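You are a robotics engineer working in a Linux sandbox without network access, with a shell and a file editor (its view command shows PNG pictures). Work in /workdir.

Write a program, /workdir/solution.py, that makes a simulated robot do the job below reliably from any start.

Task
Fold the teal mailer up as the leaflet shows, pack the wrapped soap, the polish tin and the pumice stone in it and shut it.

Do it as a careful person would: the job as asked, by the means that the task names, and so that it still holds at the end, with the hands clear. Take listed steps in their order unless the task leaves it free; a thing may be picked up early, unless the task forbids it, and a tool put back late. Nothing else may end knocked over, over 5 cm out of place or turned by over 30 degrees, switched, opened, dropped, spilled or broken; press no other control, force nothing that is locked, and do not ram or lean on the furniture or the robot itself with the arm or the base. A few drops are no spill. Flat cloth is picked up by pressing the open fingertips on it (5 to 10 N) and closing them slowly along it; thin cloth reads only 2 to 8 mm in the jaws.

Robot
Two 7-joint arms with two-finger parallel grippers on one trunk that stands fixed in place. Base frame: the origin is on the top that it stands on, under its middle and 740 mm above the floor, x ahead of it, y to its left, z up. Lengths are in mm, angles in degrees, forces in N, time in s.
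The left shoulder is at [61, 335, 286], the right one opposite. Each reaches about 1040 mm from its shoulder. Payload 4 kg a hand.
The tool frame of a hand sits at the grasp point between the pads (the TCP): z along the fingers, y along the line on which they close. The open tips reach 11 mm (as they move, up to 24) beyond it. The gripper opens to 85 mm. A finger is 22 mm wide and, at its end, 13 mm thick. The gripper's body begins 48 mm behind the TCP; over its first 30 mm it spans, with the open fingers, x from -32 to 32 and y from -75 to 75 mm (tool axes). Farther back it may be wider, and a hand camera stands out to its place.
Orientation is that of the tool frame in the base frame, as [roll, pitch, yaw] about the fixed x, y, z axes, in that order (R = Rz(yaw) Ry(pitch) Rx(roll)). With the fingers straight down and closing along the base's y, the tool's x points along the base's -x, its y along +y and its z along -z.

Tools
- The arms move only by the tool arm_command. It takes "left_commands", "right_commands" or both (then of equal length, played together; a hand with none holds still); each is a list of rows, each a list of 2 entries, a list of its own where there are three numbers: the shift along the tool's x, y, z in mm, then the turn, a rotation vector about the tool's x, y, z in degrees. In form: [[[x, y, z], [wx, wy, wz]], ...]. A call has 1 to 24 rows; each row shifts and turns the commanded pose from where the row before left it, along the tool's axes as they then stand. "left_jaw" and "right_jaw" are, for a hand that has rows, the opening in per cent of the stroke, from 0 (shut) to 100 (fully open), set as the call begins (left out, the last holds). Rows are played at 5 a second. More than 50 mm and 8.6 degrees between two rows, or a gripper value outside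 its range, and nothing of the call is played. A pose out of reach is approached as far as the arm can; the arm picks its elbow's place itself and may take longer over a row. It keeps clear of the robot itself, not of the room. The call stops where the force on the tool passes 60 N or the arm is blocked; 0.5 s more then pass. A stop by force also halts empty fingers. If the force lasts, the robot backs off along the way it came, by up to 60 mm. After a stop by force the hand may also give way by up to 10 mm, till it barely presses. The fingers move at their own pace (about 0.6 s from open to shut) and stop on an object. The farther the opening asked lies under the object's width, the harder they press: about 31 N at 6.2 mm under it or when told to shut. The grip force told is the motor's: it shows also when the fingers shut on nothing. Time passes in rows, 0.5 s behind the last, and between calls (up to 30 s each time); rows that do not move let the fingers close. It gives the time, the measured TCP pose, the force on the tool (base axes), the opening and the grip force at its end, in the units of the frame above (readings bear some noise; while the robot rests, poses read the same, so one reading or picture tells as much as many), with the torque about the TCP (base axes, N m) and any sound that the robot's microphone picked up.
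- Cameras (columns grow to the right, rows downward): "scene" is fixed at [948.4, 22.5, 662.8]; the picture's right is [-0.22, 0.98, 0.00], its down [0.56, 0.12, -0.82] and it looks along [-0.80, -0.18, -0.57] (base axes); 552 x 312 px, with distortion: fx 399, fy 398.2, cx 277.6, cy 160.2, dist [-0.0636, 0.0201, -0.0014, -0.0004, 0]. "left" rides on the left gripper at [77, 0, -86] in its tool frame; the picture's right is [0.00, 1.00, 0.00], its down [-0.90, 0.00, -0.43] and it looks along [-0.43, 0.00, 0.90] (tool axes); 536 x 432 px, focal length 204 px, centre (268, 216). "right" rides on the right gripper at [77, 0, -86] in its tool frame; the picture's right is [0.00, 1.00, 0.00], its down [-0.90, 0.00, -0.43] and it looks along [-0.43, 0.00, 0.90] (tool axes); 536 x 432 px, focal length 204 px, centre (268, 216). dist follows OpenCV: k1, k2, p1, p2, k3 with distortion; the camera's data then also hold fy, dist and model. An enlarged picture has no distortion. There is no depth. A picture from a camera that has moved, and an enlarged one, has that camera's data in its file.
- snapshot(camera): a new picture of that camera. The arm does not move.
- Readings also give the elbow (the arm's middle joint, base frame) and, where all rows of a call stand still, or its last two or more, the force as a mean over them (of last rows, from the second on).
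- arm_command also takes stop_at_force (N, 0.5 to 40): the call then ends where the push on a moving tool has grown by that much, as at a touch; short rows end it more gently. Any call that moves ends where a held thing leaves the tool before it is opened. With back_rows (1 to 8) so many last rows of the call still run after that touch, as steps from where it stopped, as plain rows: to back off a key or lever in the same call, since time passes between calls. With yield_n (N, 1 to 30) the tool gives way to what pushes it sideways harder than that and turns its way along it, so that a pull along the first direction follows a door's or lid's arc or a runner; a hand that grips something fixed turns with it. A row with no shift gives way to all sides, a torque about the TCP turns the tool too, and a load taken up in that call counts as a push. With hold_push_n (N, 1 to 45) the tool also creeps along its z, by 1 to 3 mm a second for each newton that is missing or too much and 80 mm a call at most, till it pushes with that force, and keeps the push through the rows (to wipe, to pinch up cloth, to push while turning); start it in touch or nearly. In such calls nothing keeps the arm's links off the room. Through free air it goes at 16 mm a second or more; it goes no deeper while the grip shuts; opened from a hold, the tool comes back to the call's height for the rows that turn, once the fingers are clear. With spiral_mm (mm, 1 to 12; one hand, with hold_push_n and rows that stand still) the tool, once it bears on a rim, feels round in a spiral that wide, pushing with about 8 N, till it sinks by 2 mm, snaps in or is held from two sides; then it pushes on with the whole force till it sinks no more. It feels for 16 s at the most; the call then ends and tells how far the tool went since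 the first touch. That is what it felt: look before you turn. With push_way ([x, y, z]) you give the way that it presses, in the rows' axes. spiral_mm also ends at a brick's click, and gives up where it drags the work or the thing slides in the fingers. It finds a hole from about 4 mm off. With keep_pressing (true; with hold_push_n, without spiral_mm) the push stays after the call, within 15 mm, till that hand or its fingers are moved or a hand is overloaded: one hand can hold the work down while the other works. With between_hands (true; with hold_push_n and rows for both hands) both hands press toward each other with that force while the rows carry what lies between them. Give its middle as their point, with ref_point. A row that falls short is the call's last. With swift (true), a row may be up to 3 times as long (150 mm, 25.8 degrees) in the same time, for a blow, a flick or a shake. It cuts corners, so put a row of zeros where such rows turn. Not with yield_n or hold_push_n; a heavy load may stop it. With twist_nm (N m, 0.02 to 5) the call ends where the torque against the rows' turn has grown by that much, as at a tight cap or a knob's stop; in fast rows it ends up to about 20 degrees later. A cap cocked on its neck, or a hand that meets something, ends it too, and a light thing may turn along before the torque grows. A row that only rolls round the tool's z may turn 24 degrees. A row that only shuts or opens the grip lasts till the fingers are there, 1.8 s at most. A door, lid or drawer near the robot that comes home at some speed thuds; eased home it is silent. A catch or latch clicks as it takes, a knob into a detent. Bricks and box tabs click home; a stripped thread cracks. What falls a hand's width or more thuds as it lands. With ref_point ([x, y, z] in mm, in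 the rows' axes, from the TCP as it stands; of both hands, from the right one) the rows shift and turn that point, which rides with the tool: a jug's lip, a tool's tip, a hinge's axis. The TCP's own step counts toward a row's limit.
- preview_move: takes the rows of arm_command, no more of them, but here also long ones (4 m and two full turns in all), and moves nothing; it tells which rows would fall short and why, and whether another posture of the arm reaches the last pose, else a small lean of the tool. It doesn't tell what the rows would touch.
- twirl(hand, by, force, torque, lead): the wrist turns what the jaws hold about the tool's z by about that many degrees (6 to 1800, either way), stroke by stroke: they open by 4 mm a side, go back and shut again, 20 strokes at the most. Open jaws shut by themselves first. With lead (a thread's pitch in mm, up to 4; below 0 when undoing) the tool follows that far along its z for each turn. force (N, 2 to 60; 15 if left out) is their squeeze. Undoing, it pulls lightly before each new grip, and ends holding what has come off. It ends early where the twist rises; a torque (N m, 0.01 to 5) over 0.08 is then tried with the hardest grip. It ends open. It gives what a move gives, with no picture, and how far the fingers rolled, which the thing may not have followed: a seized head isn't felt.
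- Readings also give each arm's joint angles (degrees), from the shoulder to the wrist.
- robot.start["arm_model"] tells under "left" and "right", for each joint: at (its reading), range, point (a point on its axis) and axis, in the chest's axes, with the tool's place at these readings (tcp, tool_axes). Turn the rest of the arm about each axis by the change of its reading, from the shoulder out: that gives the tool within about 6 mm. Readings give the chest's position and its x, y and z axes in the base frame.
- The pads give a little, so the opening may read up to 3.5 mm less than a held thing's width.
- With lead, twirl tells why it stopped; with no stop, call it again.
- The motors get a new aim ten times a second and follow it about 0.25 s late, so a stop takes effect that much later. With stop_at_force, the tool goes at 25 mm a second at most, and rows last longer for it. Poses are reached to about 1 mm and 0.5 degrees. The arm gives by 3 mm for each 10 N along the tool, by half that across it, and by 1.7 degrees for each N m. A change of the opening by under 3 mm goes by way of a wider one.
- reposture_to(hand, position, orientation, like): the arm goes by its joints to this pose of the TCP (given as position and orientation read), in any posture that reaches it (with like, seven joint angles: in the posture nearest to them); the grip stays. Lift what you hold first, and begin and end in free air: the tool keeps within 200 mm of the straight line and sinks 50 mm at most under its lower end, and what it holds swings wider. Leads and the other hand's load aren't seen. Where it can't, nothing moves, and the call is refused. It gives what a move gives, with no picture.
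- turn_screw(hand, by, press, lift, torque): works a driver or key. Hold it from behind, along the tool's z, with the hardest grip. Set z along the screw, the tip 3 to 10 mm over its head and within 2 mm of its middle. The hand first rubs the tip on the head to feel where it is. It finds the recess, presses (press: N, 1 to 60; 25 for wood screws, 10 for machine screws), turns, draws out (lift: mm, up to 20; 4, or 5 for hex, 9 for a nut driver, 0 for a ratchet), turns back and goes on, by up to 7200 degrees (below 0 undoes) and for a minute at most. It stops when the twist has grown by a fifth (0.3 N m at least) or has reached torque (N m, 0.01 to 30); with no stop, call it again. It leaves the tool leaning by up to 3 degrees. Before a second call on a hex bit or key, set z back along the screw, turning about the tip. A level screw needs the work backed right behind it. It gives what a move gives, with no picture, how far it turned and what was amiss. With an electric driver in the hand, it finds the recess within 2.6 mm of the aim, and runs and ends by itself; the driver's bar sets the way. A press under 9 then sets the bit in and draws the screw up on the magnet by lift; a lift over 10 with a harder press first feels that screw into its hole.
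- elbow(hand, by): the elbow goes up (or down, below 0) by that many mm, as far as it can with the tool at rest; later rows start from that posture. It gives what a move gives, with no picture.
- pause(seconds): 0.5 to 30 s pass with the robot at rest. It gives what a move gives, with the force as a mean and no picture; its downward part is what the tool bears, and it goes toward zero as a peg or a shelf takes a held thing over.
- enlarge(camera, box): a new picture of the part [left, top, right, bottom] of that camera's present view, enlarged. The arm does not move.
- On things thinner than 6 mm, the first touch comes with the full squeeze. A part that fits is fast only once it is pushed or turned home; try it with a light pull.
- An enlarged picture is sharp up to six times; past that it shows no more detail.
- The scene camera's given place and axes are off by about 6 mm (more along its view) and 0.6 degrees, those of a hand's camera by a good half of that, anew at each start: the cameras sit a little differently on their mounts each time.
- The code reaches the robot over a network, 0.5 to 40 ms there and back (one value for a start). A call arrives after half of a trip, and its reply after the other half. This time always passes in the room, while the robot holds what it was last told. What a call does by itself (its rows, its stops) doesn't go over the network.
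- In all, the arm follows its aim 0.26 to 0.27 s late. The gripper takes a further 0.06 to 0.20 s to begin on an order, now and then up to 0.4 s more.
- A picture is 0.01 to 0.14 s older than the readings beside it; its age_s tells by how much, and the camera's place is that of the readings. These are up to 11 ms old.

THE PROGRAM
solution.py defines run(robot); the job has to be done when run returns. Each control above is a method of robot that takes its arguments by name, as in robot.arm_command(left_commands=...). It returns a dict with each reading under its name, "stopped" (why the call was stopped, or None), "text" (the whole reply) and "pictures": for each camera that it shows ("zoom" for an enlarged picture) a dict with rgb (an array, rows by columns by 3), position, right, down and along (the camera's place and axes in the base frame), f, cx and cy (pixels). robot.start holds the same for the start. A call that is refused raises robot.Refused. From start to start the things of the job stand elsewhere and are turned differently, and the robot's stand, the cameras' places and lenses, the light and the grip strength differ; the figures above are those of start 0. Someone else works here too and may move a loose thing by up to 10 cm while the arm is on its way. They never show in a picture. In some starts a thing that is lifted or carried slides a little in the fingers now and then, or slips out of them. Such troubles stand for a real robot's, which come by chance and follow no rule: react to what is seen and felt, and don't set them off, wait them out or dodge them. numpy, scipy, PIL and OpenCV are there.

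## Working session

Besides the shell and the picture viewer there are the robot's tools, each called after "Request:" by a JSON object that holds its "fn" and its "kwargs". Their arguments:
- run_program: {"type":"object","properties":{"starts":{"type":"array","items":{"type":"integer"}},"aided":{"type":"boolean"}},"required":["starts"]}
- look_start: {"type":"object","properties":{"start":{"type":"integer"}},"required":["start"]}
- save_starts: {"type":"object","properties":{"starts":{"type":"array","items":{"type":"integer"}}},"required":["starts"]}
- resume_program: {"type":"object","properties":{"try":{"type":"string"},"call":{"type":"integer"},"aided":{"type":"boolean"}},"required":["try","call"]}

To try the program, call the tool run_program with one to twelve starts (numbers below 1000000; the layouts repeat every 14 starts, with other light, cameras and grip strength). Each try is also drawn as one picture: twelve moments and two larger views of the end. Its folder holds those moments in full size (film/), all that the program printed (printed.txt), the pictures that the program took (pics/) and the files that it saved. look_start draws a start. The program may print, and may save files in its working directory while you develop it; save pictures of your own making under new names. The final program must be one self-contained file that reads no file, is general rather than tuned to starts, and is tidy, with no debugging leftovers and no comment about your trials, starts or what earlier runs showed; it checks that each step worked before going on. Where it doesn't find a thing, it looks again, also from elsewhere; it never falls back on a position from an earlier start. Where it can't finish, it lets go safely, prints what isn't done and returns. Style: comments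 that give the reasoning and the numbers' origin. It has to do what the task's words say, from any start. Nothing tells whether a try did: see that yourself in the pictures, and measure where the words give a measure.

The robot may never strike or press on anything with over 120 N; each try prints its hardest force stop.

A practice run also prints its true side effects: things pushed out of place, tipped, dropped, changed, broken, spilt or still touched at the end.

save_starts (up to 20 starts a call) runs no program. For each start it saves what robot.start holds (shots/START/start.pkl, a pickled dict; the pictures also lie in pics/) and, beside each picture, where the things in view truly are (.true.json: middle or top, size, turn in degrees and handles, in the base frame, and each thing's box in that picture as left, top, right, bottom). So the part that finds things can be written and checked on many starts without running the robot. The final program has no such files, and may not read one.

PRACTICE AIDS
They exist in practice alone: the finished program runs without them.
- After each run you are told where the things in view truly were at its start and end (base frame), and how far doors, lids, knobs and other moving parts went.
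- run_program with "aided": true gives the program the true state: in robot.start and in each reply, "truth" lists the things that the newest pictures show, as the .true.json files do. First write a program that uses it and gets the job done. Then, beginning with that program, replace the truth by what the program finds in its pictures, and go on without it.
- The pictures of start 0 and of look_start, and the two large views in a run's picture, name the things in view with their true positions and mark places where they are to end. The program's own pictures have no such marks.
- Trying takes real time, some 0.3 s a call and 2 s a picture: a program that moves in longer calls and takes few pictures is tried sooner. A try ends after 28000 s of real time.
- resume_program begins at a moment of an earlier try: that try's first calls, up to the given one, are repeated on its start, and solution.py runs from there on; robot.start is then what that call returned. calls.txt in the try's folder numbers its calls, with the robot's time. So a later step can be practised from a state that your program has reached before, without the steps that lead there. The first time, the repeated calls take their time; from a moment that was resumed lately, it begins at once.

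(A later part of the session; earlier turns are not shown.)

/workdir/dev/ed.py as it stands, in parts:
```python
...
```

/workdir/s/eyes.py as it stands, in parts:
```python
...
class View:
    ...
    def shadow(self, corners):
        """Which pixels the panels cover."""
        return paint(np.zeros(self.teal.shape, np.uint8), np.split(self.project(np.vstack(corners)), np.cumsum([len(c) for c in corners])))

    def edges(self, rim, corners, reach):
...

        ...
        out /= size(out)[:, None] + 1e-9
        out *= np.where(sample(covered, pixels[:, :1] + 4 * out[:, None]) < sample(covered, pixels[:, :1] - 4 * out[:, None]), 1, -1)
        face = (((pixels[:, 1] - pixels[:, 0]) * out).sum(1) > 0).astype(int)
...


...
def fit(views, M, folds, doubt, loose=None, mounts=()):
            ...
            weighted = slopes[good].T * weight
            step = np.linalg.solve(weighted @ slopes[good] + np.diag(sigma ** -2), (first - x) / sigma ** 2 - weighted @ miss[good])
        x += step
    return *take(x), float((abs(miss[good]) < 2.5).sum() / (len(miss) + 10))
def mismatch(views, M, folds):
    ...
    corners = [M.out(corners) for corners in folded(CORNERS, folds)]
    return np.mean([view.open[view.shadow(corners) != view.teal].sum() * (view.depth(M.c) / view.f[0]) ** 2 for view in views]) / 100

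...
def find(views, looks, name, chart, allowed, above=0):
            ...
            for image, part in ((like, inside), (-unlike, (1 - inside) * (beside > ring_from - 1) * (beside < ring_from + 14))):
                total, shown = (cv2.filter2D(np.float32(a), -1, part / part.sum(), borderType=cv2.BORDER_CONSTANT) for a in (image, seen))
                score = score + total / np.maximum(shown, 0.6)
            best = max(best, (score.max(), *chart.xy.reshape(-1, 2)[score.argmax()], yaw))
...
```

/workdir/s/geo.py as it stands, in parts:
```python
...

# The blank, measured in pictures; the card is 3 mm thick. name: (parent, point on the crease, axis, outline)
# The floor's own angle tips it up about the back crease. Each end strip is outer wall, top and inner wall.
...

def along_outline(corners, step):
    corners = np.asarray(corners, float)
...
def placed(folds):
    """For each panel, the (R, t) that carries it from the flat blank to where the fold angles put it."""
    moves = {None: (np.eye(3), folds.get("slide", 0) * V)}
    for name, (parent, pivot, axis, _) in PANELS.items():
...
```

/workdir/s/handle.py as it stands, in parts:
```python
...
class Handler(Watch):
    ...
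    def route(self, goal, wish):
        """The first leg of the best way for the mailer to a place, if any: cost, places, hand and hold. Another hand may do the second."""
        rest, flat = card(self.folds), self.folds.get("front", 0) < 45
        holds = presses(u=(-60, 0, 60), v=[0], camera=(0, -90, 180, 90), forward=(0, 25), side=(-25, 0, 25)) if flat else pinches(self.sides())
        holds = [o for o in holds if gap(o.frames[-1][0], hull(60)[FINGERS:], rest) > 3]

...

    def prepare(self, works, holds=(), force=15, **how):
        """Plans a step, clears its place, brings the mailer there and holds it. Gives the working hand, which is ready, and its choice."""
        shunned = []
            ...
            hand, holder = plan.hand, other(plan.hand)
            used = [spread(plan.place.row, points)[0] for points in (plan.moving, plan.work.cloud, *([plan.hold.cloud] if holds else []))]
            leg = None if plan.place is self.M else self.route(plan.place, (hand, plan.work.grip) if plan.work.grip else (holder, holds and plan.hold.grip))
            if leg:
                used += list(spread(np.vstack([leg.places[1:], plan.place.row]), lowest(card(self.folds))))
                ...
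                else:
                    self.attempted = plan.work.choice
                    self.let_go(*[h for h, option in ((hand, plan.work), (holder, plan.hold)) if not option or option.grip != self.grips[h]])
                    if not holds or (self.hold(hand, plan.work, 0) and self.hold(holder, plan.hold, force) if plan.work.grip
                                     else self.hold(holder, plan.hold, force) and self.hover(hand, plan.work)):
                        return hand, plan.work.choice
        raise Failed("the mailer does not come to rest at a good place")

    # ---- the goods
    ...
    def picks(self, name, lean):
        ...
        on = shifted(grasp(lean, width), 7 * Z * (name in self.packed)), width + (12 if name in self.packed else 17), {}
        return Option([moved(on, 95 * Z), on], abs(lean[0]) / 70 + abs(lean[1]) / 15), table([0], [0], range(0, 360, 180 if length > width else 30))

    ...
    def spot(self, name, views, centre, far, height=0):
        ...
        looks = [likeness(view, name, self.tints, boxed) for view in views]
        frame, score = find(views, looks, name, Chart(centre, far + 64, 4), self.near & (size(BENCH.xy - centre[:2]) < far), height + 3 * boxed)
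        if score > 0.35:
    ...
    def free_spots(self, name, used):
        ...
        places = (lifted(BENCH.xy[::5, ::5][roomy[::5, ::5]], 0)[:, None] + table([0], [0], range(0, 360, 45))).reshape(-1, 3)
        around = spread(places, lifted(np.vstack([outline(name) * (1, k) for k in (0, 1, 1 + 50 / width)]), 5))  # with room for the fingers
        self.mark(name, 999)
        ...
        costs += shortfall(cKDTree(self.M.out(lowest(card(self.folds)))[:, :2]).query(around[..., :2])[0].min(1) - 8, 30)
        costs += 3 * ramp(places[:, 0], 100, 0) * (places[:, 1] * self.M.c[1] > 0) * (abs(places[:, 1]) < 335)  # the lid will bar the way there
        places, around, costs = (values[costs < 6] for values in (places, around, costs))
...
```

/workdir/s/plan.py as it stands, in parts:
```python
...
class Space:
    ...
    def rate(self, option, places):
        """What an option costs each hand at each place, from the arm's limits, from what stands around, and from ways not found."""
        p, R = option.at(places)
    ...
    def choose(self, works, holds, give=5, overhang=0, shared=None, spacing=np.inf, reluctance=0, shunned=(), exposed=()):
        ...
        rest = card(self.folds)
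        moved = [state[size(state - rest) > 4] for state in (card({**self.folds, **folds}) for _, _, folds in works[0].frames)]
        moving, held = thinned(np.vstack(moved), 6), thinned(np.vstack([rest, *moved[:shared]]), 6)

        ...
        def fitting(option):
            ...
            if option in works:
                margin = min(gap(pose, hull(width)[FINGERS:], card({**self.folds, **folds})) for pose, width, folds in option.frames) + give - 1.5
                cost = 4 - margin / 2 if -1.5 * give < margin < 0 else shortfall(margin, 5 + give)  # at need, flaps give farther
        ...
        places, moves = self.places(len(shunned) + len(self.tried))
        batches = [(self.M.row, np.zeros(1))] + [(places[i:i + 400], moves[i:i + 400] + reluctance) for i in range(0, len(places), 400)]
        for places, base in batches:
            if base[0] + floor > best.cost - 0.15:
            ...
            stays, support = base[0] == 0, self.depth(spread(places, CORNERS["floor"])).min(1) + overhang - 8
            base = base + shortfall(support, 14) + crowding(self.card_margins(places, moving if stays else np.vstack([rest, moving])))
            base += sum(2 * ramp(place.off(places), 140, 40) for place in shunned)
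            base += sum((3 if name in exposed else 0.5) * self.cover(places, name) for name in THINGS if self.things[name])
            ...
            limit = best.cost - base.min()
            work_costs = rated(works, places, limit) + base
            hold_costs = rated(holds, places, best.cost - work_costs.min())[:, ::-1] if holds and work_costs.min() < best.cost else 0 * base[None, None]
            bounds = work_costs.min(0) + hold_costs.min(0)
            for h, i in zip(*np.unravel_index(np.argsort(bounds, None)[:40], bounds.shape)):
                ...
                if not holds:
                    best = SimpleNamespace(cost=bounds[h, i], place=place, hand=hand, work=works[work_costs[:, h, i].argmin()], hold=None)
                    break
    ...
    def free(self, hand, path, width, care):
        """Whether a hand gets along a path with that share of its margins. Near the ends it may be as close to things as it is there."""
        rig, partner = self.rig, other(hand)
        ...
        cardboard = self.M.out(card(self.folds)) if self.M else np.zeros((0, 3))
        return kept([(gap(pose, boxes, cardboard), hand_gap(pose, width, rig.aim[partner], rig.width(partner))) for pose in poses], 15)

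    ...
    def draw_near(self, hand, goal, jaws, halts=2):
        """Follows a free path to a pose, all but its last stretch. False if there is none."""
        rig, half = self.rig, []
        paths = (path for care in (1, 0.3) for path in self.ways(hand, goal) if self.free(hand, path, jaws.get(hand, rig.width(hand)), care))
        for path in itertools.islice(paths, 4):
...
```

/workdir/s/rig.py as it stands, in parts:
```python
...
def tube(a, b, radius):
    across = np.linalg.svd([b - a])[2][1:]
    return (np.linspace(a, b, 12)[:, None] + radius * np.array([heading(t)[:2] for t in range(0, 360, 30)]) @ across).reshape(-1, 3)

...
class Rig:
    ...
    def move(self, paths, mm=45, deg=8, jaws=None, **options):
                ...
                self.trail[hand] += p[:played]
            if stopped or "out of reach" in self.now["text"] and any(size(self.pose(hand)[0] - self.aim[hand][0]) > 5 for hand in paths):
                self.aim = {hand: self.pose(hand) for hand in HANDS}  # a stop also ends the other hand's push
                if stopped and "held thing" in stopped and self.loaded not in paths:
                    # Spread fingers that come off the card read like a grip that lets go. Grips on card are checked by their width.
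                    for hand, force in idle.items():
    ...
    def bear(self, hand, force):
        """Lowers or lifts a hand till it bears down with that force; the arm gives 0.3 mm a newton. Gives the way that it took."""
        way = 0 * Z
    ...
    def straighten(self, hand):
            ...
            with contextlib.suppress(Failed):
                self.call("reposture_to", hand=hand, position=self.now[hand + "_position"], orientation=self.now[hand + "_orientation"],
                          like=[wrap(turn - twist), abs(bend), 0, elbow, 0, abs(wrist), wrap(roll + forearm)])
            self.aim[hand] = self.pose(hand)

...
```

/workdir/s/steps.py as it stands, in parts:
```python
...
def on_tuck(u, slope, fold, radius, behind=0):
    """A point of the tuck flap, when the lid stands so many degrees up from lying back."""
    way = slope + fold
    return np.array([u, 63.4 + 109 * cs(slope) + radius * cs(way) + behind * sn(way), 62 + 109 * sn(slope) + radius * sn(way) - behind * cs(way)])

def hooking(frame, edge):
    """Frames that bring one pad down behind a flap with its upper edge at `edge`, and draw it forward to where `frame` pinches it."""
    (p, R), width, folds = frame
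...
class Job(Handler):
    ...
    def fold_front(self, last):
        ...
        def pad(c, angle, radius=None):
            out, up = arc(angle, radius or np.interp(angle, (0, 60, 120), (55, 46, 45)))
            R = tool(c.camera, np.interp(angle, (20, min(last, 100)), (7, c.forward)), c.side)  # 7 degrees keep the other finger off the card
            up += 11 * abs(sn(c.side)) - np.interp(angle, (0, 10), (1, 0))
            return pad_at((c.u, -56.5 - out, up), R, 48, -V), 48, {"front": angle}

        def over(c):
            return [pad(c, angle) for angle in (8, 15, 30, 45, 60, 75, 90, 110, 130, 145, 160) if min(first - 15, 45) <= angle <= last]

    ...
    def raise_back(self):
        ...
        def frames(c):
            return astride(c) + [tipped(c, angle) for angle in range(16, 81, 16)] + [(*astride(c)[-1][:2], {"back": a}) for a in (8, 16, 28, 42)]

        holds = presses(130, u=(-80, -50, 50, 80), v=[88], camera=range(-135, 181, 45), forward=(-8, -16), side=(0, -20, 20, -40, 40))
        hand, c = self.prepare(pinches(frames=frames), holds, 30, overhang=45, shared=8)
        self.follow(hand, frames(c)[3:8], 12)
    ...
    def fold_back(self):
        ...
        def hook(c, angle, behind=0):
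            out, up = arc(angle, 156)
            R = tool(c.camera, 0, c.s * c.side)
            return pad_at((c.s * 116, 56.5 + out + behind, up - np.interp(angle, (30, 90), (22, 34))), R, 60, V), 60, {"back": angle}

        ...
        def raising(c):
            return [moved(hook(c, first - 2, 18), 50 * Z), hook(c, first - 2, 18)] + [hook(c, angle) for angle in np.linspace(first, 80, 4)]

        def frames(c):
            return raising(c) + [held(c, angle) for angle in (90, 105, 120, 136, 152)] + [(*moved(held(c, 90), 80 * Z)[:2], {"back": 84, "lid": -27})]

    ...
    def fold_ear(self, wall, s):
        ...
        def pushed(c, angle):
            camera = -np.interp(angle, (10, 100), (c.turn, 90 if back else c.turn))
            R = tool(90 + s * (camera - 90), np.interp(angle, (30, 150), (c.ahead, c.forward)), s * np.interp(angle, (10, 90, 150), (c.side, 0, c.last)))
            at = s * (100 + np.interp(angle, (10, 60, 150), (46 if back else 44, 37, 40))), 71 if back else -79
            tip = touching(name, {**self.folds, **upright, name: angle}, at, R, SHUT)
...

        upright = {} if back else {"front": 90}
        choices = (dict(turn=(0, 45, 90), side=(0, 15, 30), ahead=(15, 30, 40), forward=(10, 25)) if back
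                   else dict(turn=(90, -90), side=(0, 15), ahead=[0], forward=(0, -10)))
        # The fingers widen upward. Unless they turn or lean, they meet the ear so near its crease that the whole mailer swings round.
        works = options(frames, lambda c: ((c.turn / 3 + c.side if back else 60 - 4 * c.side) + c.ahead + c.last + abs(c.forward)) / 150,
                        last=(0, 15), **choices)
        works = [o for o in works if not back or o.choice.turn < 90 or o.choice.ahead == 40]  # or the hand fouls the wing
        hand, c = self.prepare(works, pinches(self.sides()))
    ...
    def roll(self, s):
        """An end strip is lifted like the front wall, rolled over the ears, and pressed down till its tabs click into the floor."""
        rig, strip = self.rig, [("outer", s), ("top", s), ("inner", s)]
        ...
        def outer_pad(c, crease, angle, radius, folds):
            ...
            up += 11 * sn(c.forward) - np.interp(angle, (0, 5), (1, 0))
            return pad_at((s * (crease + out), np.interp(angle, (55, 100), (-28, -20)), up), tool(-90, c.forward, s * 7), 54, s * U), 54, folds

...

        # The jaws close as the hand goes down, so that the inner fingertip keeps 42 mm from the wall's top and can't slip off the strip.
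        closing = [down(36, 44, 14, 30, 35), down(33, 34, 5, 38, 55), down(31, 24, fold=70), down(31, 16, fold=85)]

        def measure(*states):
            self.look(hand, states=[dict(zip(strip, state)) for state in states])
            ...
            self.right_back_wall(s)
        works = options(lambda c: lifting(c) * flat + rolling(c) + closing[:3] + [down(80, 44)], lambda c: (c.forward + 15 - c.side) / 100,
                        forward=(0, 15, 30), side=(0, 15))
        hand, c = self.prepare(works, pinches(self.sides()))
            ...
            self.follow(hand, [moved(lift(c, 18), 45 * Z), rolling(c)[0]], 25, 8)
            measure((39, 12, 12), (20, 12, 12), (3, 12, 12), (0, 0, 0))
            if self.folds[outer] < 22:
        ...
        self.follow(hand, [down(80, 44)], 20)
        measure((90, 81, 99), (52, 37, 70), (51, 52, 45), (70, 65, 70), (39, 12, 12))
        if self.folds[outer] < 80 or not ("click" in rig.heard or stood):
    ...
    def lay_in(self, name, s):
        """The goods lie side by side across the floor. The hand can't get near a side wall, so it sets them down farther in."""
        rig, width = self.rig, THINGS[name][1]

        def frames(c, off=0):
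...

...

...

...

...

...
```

```bash
cd /workdir && cp -r s backup/s_081 && cat > /tmp/e.py <<'E'
exec(open('dev/ed.py').read())
# geo
sub(G,'folds.get("slide", 0) * V)','np.zeros(3))')
cut(G,'# The blank, measured in pictures;','def along_outline','''def flaps(s):
    """The panels at one end of the blank; s is 1 or -1. The end strip is outer wall, top and inner wall."""
    ear = [(100, 59.5), (151, 59.5), (151, 98.5), (126, 113), (100, 114)]
    return {(flap, s): (parent, (s * crease, 0), -s * V, [(s * u, v) for u, v in corners]) for flap, parent, crease, corners in (
        ("front ear", "front", 100, [(u, -v) for u, v in ear]),
        ("back ear", "back", 100, ear),
        ("outer", "floor", 103.5, [(103.5, -57), (164, -57), (164, 57), (103.5, 57)]),
        ("top", ("outer", s), 164, [(164, -54), (170.5, -53), (170.5, 53), (164, 54)]),
        ("inner", ("top", s), 170.5, [(170.5, -53), (229, -50), (229, 50), (170.5, 53)]),
        ("wing", "lid", 92, [(92, 120), (108, 124), (126, 141), (143, 166), (143, 201), (92, 219)]),
    )}


# The blank, measured in pictures; the card is 3 mm thick. name: (parent, point on the crease, axis, outline)
# The floor's own angle tips it up about the back crease.
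PANELS = {
    "floor": (None, (0, 56.5), -U, mirrored([(103.5, -56.5), (103.5, 56.5)])),
    "front": ("floor", (0, -56.5), -U, mirrored([(11, -116.5), (100, -116.5), (100, -56.5)])),
    "back": ("floor", (0, 56.5), U, mirrored([(100, 56.5), (100, 117.5)])),
    "lid": ("back", (0, 117.5), U, mirrored([(92, 117.5), (92, 226.5)])),
    "tuck": ("lid", (0, 226.5), U, mirrored([(87, 226.5), (87, 268), (83, 277), (75, 280.5)])),
    **flaps(1), **flaps(-1),
}


''')
# rig
sub(R,'''    across = np.linalg.svd([b - a])[2][1:]
    return (np.linspace(a, b, 12)[:, None] + radius * np.array([heading(t)[:2] for t in range(0, 360, 30)]) @ across).reshape(-1, 3)''',
'''    ring = np.array([heading(t)[:2] for t in range(0, 360, 30)]) @ np.linalg.svd([b - a])[2][1:]
    return (np.linspace(a, b, 12)[:, None] + radius * ring).reshape(-1, 3)''')
sub(R,'''            if stopped or "out of reach" in self.now["text"] and any(size(self.pose(hand)[0] - self.aim[hand][0]) > 5 for hand in paths):
''','''            missed = max(size(self.pose(hand)[0] - self.aim[hand][0]) for hand in paths)
            if stopped or "out of reach" in self.now["text"] and missed > 5:
''')
sub(R,'# Spread fingers that come off the card read like a grip that lets go. Grips on card are checked by their width.','# Spread fingers that come off the card read like a grip that lets go. Grips on card are told by their width.')
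sub(R,'''"""Lowers or lifts a hand till it bears down with that force; the arm gives 0.3 mm a newton. Gives the way that it took."""''','''"""Lowers or lifts a hand till it bears down with that force; the arm gives 0.3 mm a newton. Gives its way."""''')
sub(R,'''                self.call("reposture_to", hand=hand, position=self.now[hand + "_position"], orientation=self.now[hand + "_orientation"],
''','''                self.call("reposture_to", hand=hand, position=self.now[hand + "_position"],
                          orientation=self.now[hand + "_orientation"],
''')
# eyes
sub(E_,'''        return paint(np.zeros(self.teal.shape, np.uint8), np.split(self.project(np.vstack(corners)), np.cumsum([len(c) for c in corners])))''',
'''        outlines = np.split(self.project(np.vstack(corners)), np.cumsum([len(c) for c in corners]))
        return paint(np.zeros(self.teal.shape, np.uint8), outlines)''')
sub(E_,'''        out *= np.where(sample(covered, pixels[:, :1] + 4 * out[:, None]) < sample(covered, pixels[:, :1] - 4 * out[:, None]), 1, -1)''',
'''        ahead, behind = (sample(covered, pixels[:, :1] + way * out[:, None]) for way in (4, -4))
        out *= np.where(ahead < behind, 1, -1)''')
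sub(E_,'''            step = np.linalg.solve(weighted @ slopes[good] + np.diag(sigma ** -2), (first - x) / sigma ** 2 - weighted @ miss[good])''',
'''            step = np.linalg.solve(weighted @ slopes[good] + np.diag(sigma ** -2),
                                   (first - x) / sigma ** 2 - weighted @ miss[good])''')
sub(E_,'''    return np.mean([view.open[view.shadow(corners) != view.teal].sum() * (view.depth(M.c) / view.f[0]) ** 2 for view in views]) / 100''',
'''    areas = [view.open[view.shadow(corners) != view.teal].sum() * (view.depth(M.c) / view.f[0]) ** 2 for view in views]
    return np.mean(areas) / 100''')
sub(E_,'''                total, shown = (cv2.filter2D(np.float32(a), -1, part / part.sum(), borderType=cv2.BORDER_CONSTANT) for a in (image, seen))''',
'''                total, shown = (cv2.filter2D(np.float32(a), -1, part / part.sum(), borderType=cv2.BORDER_CONSTANT)
                                for a in (image, seen))''')
# plan
sub(P,'What an option costs each hand at each place, from the arm\'s limits, from what stands around, and from ways not found.','What an option costs each hand at each place, from the arm\'s limits, what stands around, and ways not found.')
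sub(P,'''        moved = [state[size(state - rest) > 4] for state in (card({**self.folds, **folds}) for _, _, folds in works[0].frames)]
        moving, held = thinned(np.vstack(moved), 6), thinned(np.vstack([rest, *moved[:shared]]), 6)''',
'''        swept = [state[size(state - rest) > 4] for state in (card({**self.folds, **folds}) for _, _, folds in works[0].frames)]
        moving, held = thinned(np.vstack(swept), 6), thinned(np.vstack([rest, *swept[:shared]]), 6)''')
sub(P,'''                margin = min(gap(pose, hull(width)[FINGERS:], card({**self.folds, **folds})) for pose, width, folds in option.frames) + give - 1.5''',
'''                margin = give - 1.5 + min(gap(pose, hull(width)[FINGERS:], card({**self.folds, **folds}))
                                          for pose, width, folds in option.frames)''')
sub(P,'''        batches = [(self.M.row, np.zeros(1))] + [(places[i:i + 400], moves[i:i + 400] + reluctance) for i in range(0, len(places), 400)]
        for places, base in batches:''','''        batches = [(places[i:i + 400], moves[i:i + 400] + reluctance) for i in range(0, len(places), 400)]
        for places, base in [(self.M.row, np.zeros(1))] + batches:''')
sub(P,'''            base = base + shortfall(support, 14) + crowding(self.card_margins(places, moving if stays else np.vstack([rest, moving])))''',
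'''            base = base + shortfall(support, 14)
            base += crowding(self.card_margins(places, moving if stays else np.vstack([rest, moving])))''')
sub(P,'''            work_costs = rated(works, places, limit) + base
            hold_costs = rated(holds, places, best.cost - work_costs.min())[:, ::-1] if holds and work_costs.min() < best.cost else 0 * base[None, None]
''','''            work_costs, hold_costs = rated(works, places, limit) + base, 0 * base[None, None]
            if holds and work_costs.min() < best.cost:
                hold_costs = rated(holds, places, best.cost - work_costs.min())[:, ::-1]
''')
sub(P,'''                    best = SimpleNamespace(cost=bounds[h, i], place=place, hand=hand, work=works[work_costs[:, h, i].argmin()], hold=None)''',
'''                    work = works[work_costs[:, h, i].argmin()]
                    best = SimpleNamespace(cost=bounds[h, i], place=place, hand=hand, work=work, hold=None)''')
sub(P,'Whether a hand gets along a path with that share of its margins. Near the ends it may be as close to things as it is there.','Whether a hand gets along a path with that share of its margins. Near an end, the margins there will do.')
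sub(P,'''        return kept([(gap(pose, boxes, cardboard), hand_gap(pose, width, rig.aim[partner], rig.width(partner))) for pose in poses], 15)''',
'''        theirs = rig.aim[partner], rig.width(partner)
        return kept([(gap(pose, boxes, cardboard), hand_gap(pose, width, *theirs)) for pose in poses], 15)''')
sub(P,'''        rig, half = self.rig, []
        paths = (path for care in (1, 0.3) for path in self.ways(hand, goal) if self.free(hand, path, jaws.get(hand, rig.width(hand)), care))''',
'''        rig, half, width = self.rig, [], jaws.get(hand, self.rig.width(hand))
        paths = (path for care in (1, 0.3) for path in self.ways(hand, goal) if self.free(hand, path, width, care))''')
# watch
sub(W,'''        mounts = [(mount, np.array([6, 6, 10, 0.6, 0.6, 0.6]) * (1 if camera == "scene" else 0.6)) for camera, mount in self.mounts.items()]
        M, _, share = fit(self.views[-7:], search(self.views[-7:], most_teal(), {}, 130, range(0, 360, 10))[0], {}, 12, mounts=mounts)''',
'''        tolerances = np.array([6, 6, 10, 0.6, 0.6, 0.6])
        mounts = [(mount, tolerances * (1 if camera == "scene" else 0.6)) for camera, mount in self.mounts.items()]
        guess = search(self.views[-7:], most_teal(), {}, 130, range(0, 360, 10))[0]
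        M, _, share = fit(self.views[-7:], guess, {}, 12, mounts=mounts)''')
sub(W,'''            self.note(name, find(self.views, [likeness(view, name, self.tints) for view in self.views], name, BENCH, self.near)[0])''',
'''            looks = [likeness(view, name, self.tints) for view in self.views]
            self.note(name, find(self.views, looks, name, BENCH, self.near)[0])''')
sub(W,'''        changes = [[{"back": a, "lid": b} for a in angles[5:] for b in angles], [{"front": a} for a in angles[5:]], [{"tuck": a} for a in angles]]''',
'''        changes = [[{"back": a, "lid": b} for a in angles[5:] for b in angles],
                   [{"front": a} for a in angles[5:]], [{"tuck": a} for a in angles]]''')
sub(W,'        self.share = share\n','',2)
# handle
sub(H,'The first leg of the best way for the mailer to a place, if any: cost, places, hand and hold. Another hand may do the second.','The first leg of the mailer\'s best way to a place, if any: cost, places, hand and hold. `wish` is the next hold.')
sub(H,'''        rest, flat = card(self.folds), self.folds.get("front", 0) < 45
        holds = presses(u=(-60, 0, 60), v=[0], camera=(0, -90, 180, 90), forward=(0, 25), side=(-25, 0, 25)) if flat else pinches(self.sides())
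''','''        rest, holds = card(self.folds), pinches(self.sides())
        if self.folds.get("front", 0) < 45:
            holds = presses(u=(-60, 0, 60), v=[0], camera=(0, -90, 180, 90), forward=(0, 25), side=(-25, 0, 25))
''')
sub(H,'Plans a step, clears its place, brings the mailer there and holds it. Gives the working hand, which is ready, and its choice.','Plans a step, clears its place, brings the mailer there and holds it. Gives the working hand and its choice.')
sub(H,'''            used = [spread(plan.place.row, points)[0] for points in (plan.moving, plan.work.cloud, *([plan.hold.cloud] if holds else []))]
            leg = None if plan.place is self.M else self.route(plan.place, (hand, plan.work.grip) if plan.work.grip else (holder, holds and plan.hold.grip))
''','''            clouds = [plan.moving] + [option.cloud for option in (plan.work, plan.hold) if option]
            used = [plan.place.out(points) for points in clouds]
            wish = (hand, plan.work.grip) if plan.work.grip else (holder, holds and plan.hold.grip)
            leg = None if plan.place is self.M else self.route(plan.place, wish)
''')
sub(H,'''                else:
                    self.attempted = plan.work.choice
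                    self.let_go(*[h for h, option in ((hand, plan.work), (holder, plan.hold)) if not option or option.grip != self.grips[h]])
                    if not holds or (self.hold(hand, plan.work, 0) and self.hold(holder, plan.hold, force) if plan.work.grip
                                     else self.hold(holder, plan.hold, force) and self.hover(hand, plan.work)):
                        return hand, plan.work.choice
''','''                elif self.take_up(plan, force):
                    return hand, plan.work.choice
''')
sub(H,'''    def prepare(self, works''','''    def take_up(self, plan, force):
        """Puts both hands where a plan begins. False if the mailer is not where it was."""
        hand, holder, self.attempted = plan.hand, other(plan.hand), plan.work.choice
        for each, option in ((hand, plan.work), (holder, plan.hold)):
            if not option or option.grip != self.grips[each]:
                self.let_go(each)
        if not plan.hold:
            return True
        if plan.work.grip:
            return self.hold(hand, plan.work, 0) and self.hold(holder, plan.hold, force)
        return self.hold(holder, plan.hold, force) and self.hover(hand, plan.work)

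    def prepare(self, works''')
sub(H,'''        return Option([moved(on, 95 * Z), on], abs(lean[0]) / 70 + abs(lean[1]) / 15), table([0], [0], range(0, 360, 180 if length > width else 30))''',
'''        turns = table([0], [0], range(0, 360, 180 if length > width else 30))
        return Option([moved(on, 95 * Z), on], abs(lean[0]) / 70 + abs(lean[1]) / 15), turns''')
sub(H,'''        frame, score = find(views, looks, name, Chart(centre, far + 64, 4), self.near & (size(BENCH.xy - centre[:2]) < far), height + 3 * boxed)''',
'''        allowed = self.near & (size(BENCH.xy - centre[:2]) < far)
        frame, score = find(views, looks, name, Chart(centre, far + 64, 4), allowed, height + 3 * boxed)''')
sub(H,'''        around = spread(places, lifted(np.vstack([outline(name) * (1, k) for k in (0, 1, 1 + 50 / width)]), 5))  # with room for the fingers''',
'''        with_fingers = np.vstack([outline(name) * (1, k) for k in (0, 1, 1 + 50 / width)])
        around = spread(places, lifted(with_fingers, 5))''')
sub(H,'''        costs += 3 * ramp(places[:, 0], 100, 0) * (places[:, 1] * self.M.c[1] > 0) * (abs(places[:, 1]) < 335)  # the lid will bar the way there''',
'''        behind_lid = (places[:, 1] * self.M.c[1] > 0) * (abs(places[:, 1]) < 335) * ramp(places[:, 0], 100, 0)
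        costs += 3 * behind_lid  # it will bar the way there''')
# steps
sub(S,'''    way = slope + fold
    return np.array([u, 63.4 + 109 * cs(slope) + radius * cs(way) + behind * sn(way), 62 + 109 * sn(slope) + radius * sn(way) - behind * cs(way)])''',
'''    v, z, _ = 109 * heading(slope) + radius * heading(slope + fold) + behind * heading(slope + fold - 90)
    return np.array([u, 63.4 + v, 62 + z])''')
sub(S,'Frames that bring one pad down behind a flap with its upper edge at `edge`, and draw it forward to where `frame` pinches it.','Frames that bring a pad down behind a flap with its upper edge at `edge`, and draw it to where `frame` pinches it.')
sub(S,'''            R = tool(c.camera, np.interp(angle, (20, min(last, 100)), (7, c.forward)), c.side)  # 7 degrees keep the other finger off the card
''','''            lean = np.interp(angle, (20, min(last, 100)), (7, c.forward))  # 7 degrees keep the other finger off the card
''')
sub(S,'''            return pad_at((c.u, -56.5 - out, up), R, 48, -V), 48, {"front": angle}''','''            return pad_at((c.u, -56.5 - out, up), tool(c.camera, lean, c.side), 48, -V), 48, {"front": angle}''')
sub(S,'''            return [pad(c, angle) for angle in (8, 15, 30, 45, 60, 75, 90, 110, 130, 145, 160) if min(first - 15, 45) <= angle <= last]''',
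'''            angles = 8, 15, 30, 45, 60, 75, 90, 110, 130, 145, 160
            return [pad(c, angle) for angle in angles if min(first - 15, 45) <= angle <= last]''')
sub(S,'''            return astride(c) + [tipped(c, angle) for angle in range(16, 81, 16)] + [(*astride(c)[-1][:2], {"back": a}) for a in (8, 16, 28, 42)]''',
'''            risen = [(*astride(c)[-1][:2], {"back": angle}) for angle in (8, 16, 28, 42)]
            return astride(c) + [tipped(c, angle) for angle in range(16, 81, 16)] + risen''')
sub(S,'''camera=range(-135, 181, 45), forward=(-8, -16), side''','''camera=range(-135, 181, 45),
                        forward=(-8, -16), side''')
sub(S,'''            R = tool(c.camera, 0, c.s * c.side)
            return pad_at((c.s * 116, 56.5 + out + behind, up - np.interp(angle, (30, 90), (22, 34))), R, 60, V), 60, {"back": angle}''',
'''            point = c.s * 116, 56.5 + out + behind, up - np.interp(angle, (30, 90), (22, 34))
            return pad_at(point, tool(c.camera, 0, c.s * c.side), 60, V), 60, {"back": angle}''')
sub(S,'''            return [moved(hook(c, first - 2, 18), 50 * Z), hook(c, first - 2, 18)] + [hook(c, angle) for angle in np.linspace(first, 80, 4)]''',
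'''            behind = hook(c, first - 2, 18)
            return [moved(behind, 50 * Z), behind] + [hook(c, angle) for angle in np.linspace(first, 80, 4)]''')
sub(S,'''            return raising(c) + [held(c, angle) for angle in (90, 105, 120, 136, 152)] + [(*moved(held(c, 90), 80 * Z)[:2], {"back": 84, "lid": -27})]''',
'''            above = *moved(held(c, 90), 80 * Z)[:2], {"back": 84, "lid": -27}
            return raising(c) + [held(c, angle) for angle in (90, 105, 120, 136, 152)] + [above]''')
sub(S,'''            R = tool(90 + s * (camera - 90), np.interp(angle, (30, 150), (c.ahead, c.forward)), s * np.interp(angle, (10, 90, 150), (c.side, 0, c.last)))''',
'''            R = tool(90 + s * (camera - 90), np.interp(angle, (30, 150), (c.ahead, c.forward)),
                     s * np.interp(angle, (10, 90, 150), (c.side, 0, c.last)))''')
sub(S,'''        upright = {} if back else {"front": 90}
''','''        def cost(c):
            """The fingers widen upward. Unless they turn or lean, they meet the ear so near its crease that the mailer swings."""
            return ((c.turn / 3 + c.side if back else 60 - 4 * c.side) + c.ahead + c.last + abs(c.forward)) / 150

        upright = {} if back else {"front": 90}
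''')
cut(S,'        # The fingers widen upward. Unless','        works = [o for o in works if not back','''        works = options(frames, cost, last=(0, 15), **choices)
''')
sub(S,'An end strip is lifted like the front wall, rolled over the ears, and pressed down till its tabs click into the floor.','An end strip is lifted like the front wall, rolled over the ears, and pressed down till its tabs click home.')
sub(S,'''            return pad_at((s * (crease + out), np.interp(angle, (55, 100), (-28, -20)), up), tool(-90, c.forward, s * 7), 54, s * U), 54, folds''',
'''            point = s * (crease + out), np.interp(angle, (55, 100), (-28, -20)), up
            return pad_at(point, tool(-90, c.forward, s * 7), 54, s * U), 54, folds''')
sub(S,'# The jaws close as the hand goes down, so that the inner fingertip keeps 42 mm from the wall\'s top and can\'t slip off the strip.','# The jaws close as the hand goes down. So the inner fingertip keeps 42 mm from the wall\'s top, and stays on the strip.')
sub(S,'''        works = options(lambda c: lifting(c) * flat + rolling(c) + closing[:3] + [down(80, 44)], lambda c: (c.forward + 15 - c.side) / 100,
                        forward=''','''        works = options(lambda c: lifting(c) * flat + rolling(c) + closing[:3] + [down(80, 44)],
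                        lambda c: (c.forward + 15 - c.side) / 100, forward=''')
sub(S,'        def measure(*states):','        def check(*states):')
sub(S,'            measure((39, 12, 12)','            check((39, 12, 12)')
sub(S,'        measure((90, 81, 99)','        check((90, 81, 99)')
sub(S,'        rig, width = self.rig, THINGS[name][1]\n','        width = THINGS[name][1]\n')
sub(S,'''abs(c.lean[0]) / 50, lean=LEANS[:3], turn=(90, -90))''','''abs(c.lean[0]) / 50,
                            lean=LEANS[:3], turn=(90, -90))''')
sub(S,'One pad pushes a thing toward its side wall. The hand leans away from that wall, so the other finger passes over the thing.','One pad pushes a thing toward its side wall. The hand leans away from it, so the other finger clears the thing.')
sub(S,'''            first, last = ((pad_at((s * u, lying.c[1], 11 + 11 * abs(R[2, 0])), R, 58, -s * U), 58, {}) for u in (s * lying.c[0] - width / 2 - 4, 79 - width))''',
'''            first, last = ((pad_at((s * u, lying.c[1], 11 + 11 * abs(R[2, 0])), R, 58, -s * U), 58, {})
                           for u in (s * lying.c[0] - width / 2 - 4, 79 - width))''')
sub(S,'''            pushes = [pushed(90, 65, 24, 70, c.lean, 95), pushed(70, 58, 20, 66, 5, 135), pushed(56, 50, 12, 60, 0, 160), pushed(49, 48, 4, 52, 0, 170)]
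            return pushes + [moved(pushes[2], (s * out, -ahead, up)) for out, ahead, up in ((5, 20, 10), (40, 45, 25), (55, 45, 90))]''',
'''            pushes = [pushed(90, 65, 24, 70, c.lean, 95), pushed(70, 58, 20, 66, 5, 135),
                      pushed(56, 50, 12, 60, 0, 160), pushed(49, 48, 4, 52, 0, 170)]
            return pushes + [moved(pushes[2], by) for by in ((5 * s, -20, 10), (40 * s, -45, 25), (55 * s, -45, 90))]''')
sub(S,'''                return hooking(turned(c, c.first), Q @ (s * 116, 210.5, 0) + t) + [turned(c, angle) for angle in np.linspace(c.first, 98, 5)]''',
'''                turns = [turned(c, angle) for angle in np.linspace(c.first, 98, 5)]
                return hooking(turns[0], Q @ (s * 116, 210.5, 0) + t) + turns''')
sub(S,'''(c.first - 22) / 100, lean=(8, 15, 22), first=(22, 36))''','''(c.first - 22) / 100,
                        lean=(8, 15, 22), first=(22, 36))''')
sub(S,'A finger on the tuck flap swings the lid over, keeps the flap bent till it is behind the front wall, and presses the lid home.','A finger swings the lid over by its tuck flap, keeps that bent till it is behind the front wall, and presses home.')
sub(S,'The flap pushes the front wall outward as it goes down. The shut fingers, 16.5 mm thick at its top, push it back.','The flap pushes the front wall out as it goes down. A finger, 16.5 mm thick at that height, pushes it back.')
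sub(S,'''            return [(tips_at((c.u, v, z), R, 0), 0, folds) for v, z in ((-60, 95), (-90, 90), (-88, 46), (-72, 46), (-88, 46), (-88, 140))]''',
'''            way = (-60, 95), (-90, 90), (-88, 46), (-72, 46), (-88, 46), (-88, 140)
            return [(tips_at((c.u, v, z), R, 0), 0, folds) for v, z in way]''')
sub(S,'''        self.look(hand, states=[{"lid": lid, "tuck": tuck} for lid, tuck in ((96, 83), (80, 95), (92, 58), (65, 60), (40, 55), (10, 55), (-20, 55))])''',
'''        outcomes = (96, 83), (80, 95), (92, 58), (65, 60), (40, 55), (10, 55), (-20, 55)
        self.look(hand, states=[{"lid": lid, "tuck": tuck} for lid, tuck in outcomes])''')
sub(S,'The steps, each with its name, its means and its test. Within a stage an earlier step is done again if it has come undone.','The steps, each with its name, test and means. Within a stage an earlier step is done again if it comes undone.')
sub(S,'''            return [*(step(f"fold the {word} {wall} ear", at((wall + " ear", s), 70), self.fold_ear, wall, s) for wall in ("front", "back")),
                    step(f"roll the {word} side wall", lambda: s in self.sides(), self.roll, s)]''',
'''            return [step(f"fold the {word} front ear", at(("front ear", s), 70), self.fold_ear, "front", s),
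                    step(f"fold the {word} back ear", at(("back ear", s), 70), self.fold_ear, "back", s),
                    step(f"roll the {word} side wall", lambda: s in self.sides(), self.roll, s)]''')
sub(S,'''self.fold_front, 60), step(''','''self.fold_front, 60),
             step(''')
sub(S,'''self.raise_back), step(''','''self.raise_back),
             step(''')
sub(S,'''self.fold_wing, 1), step(''','''self.fold_wing, 1),
             step(''')
sub(S,'''            side(1, "first"), side(-1, "second"), sum(map(packing, THINGS, (1, -1, 0)), []),''','''            side(1, "first"),
            side(-1, "second"),
            packing("wrapped soap", 1) + packing("polish tin", -1) + packing("pumice stone", 0),''')
E
python3 /tmp/e.py && awk 'length>130 {print FILENAME":"FNR": "$0}' s/*.py; ./b && ./simall "0" "13" 
```

```text
built
== layout 0 [ 136. -167.   48.]
  fold the front wall    1.68 r 10s  soap->[150, 230] carryL(0.2)->[196, -137, 48]
  cpu 72 robot 685
== layout 13 [ 270. -368.   89.]
  pack the polish tin    2.02 r 1s
  pack the pumice stone  0.45 l 2s stone->[110, -130]
  cpu 61 robot 653
```

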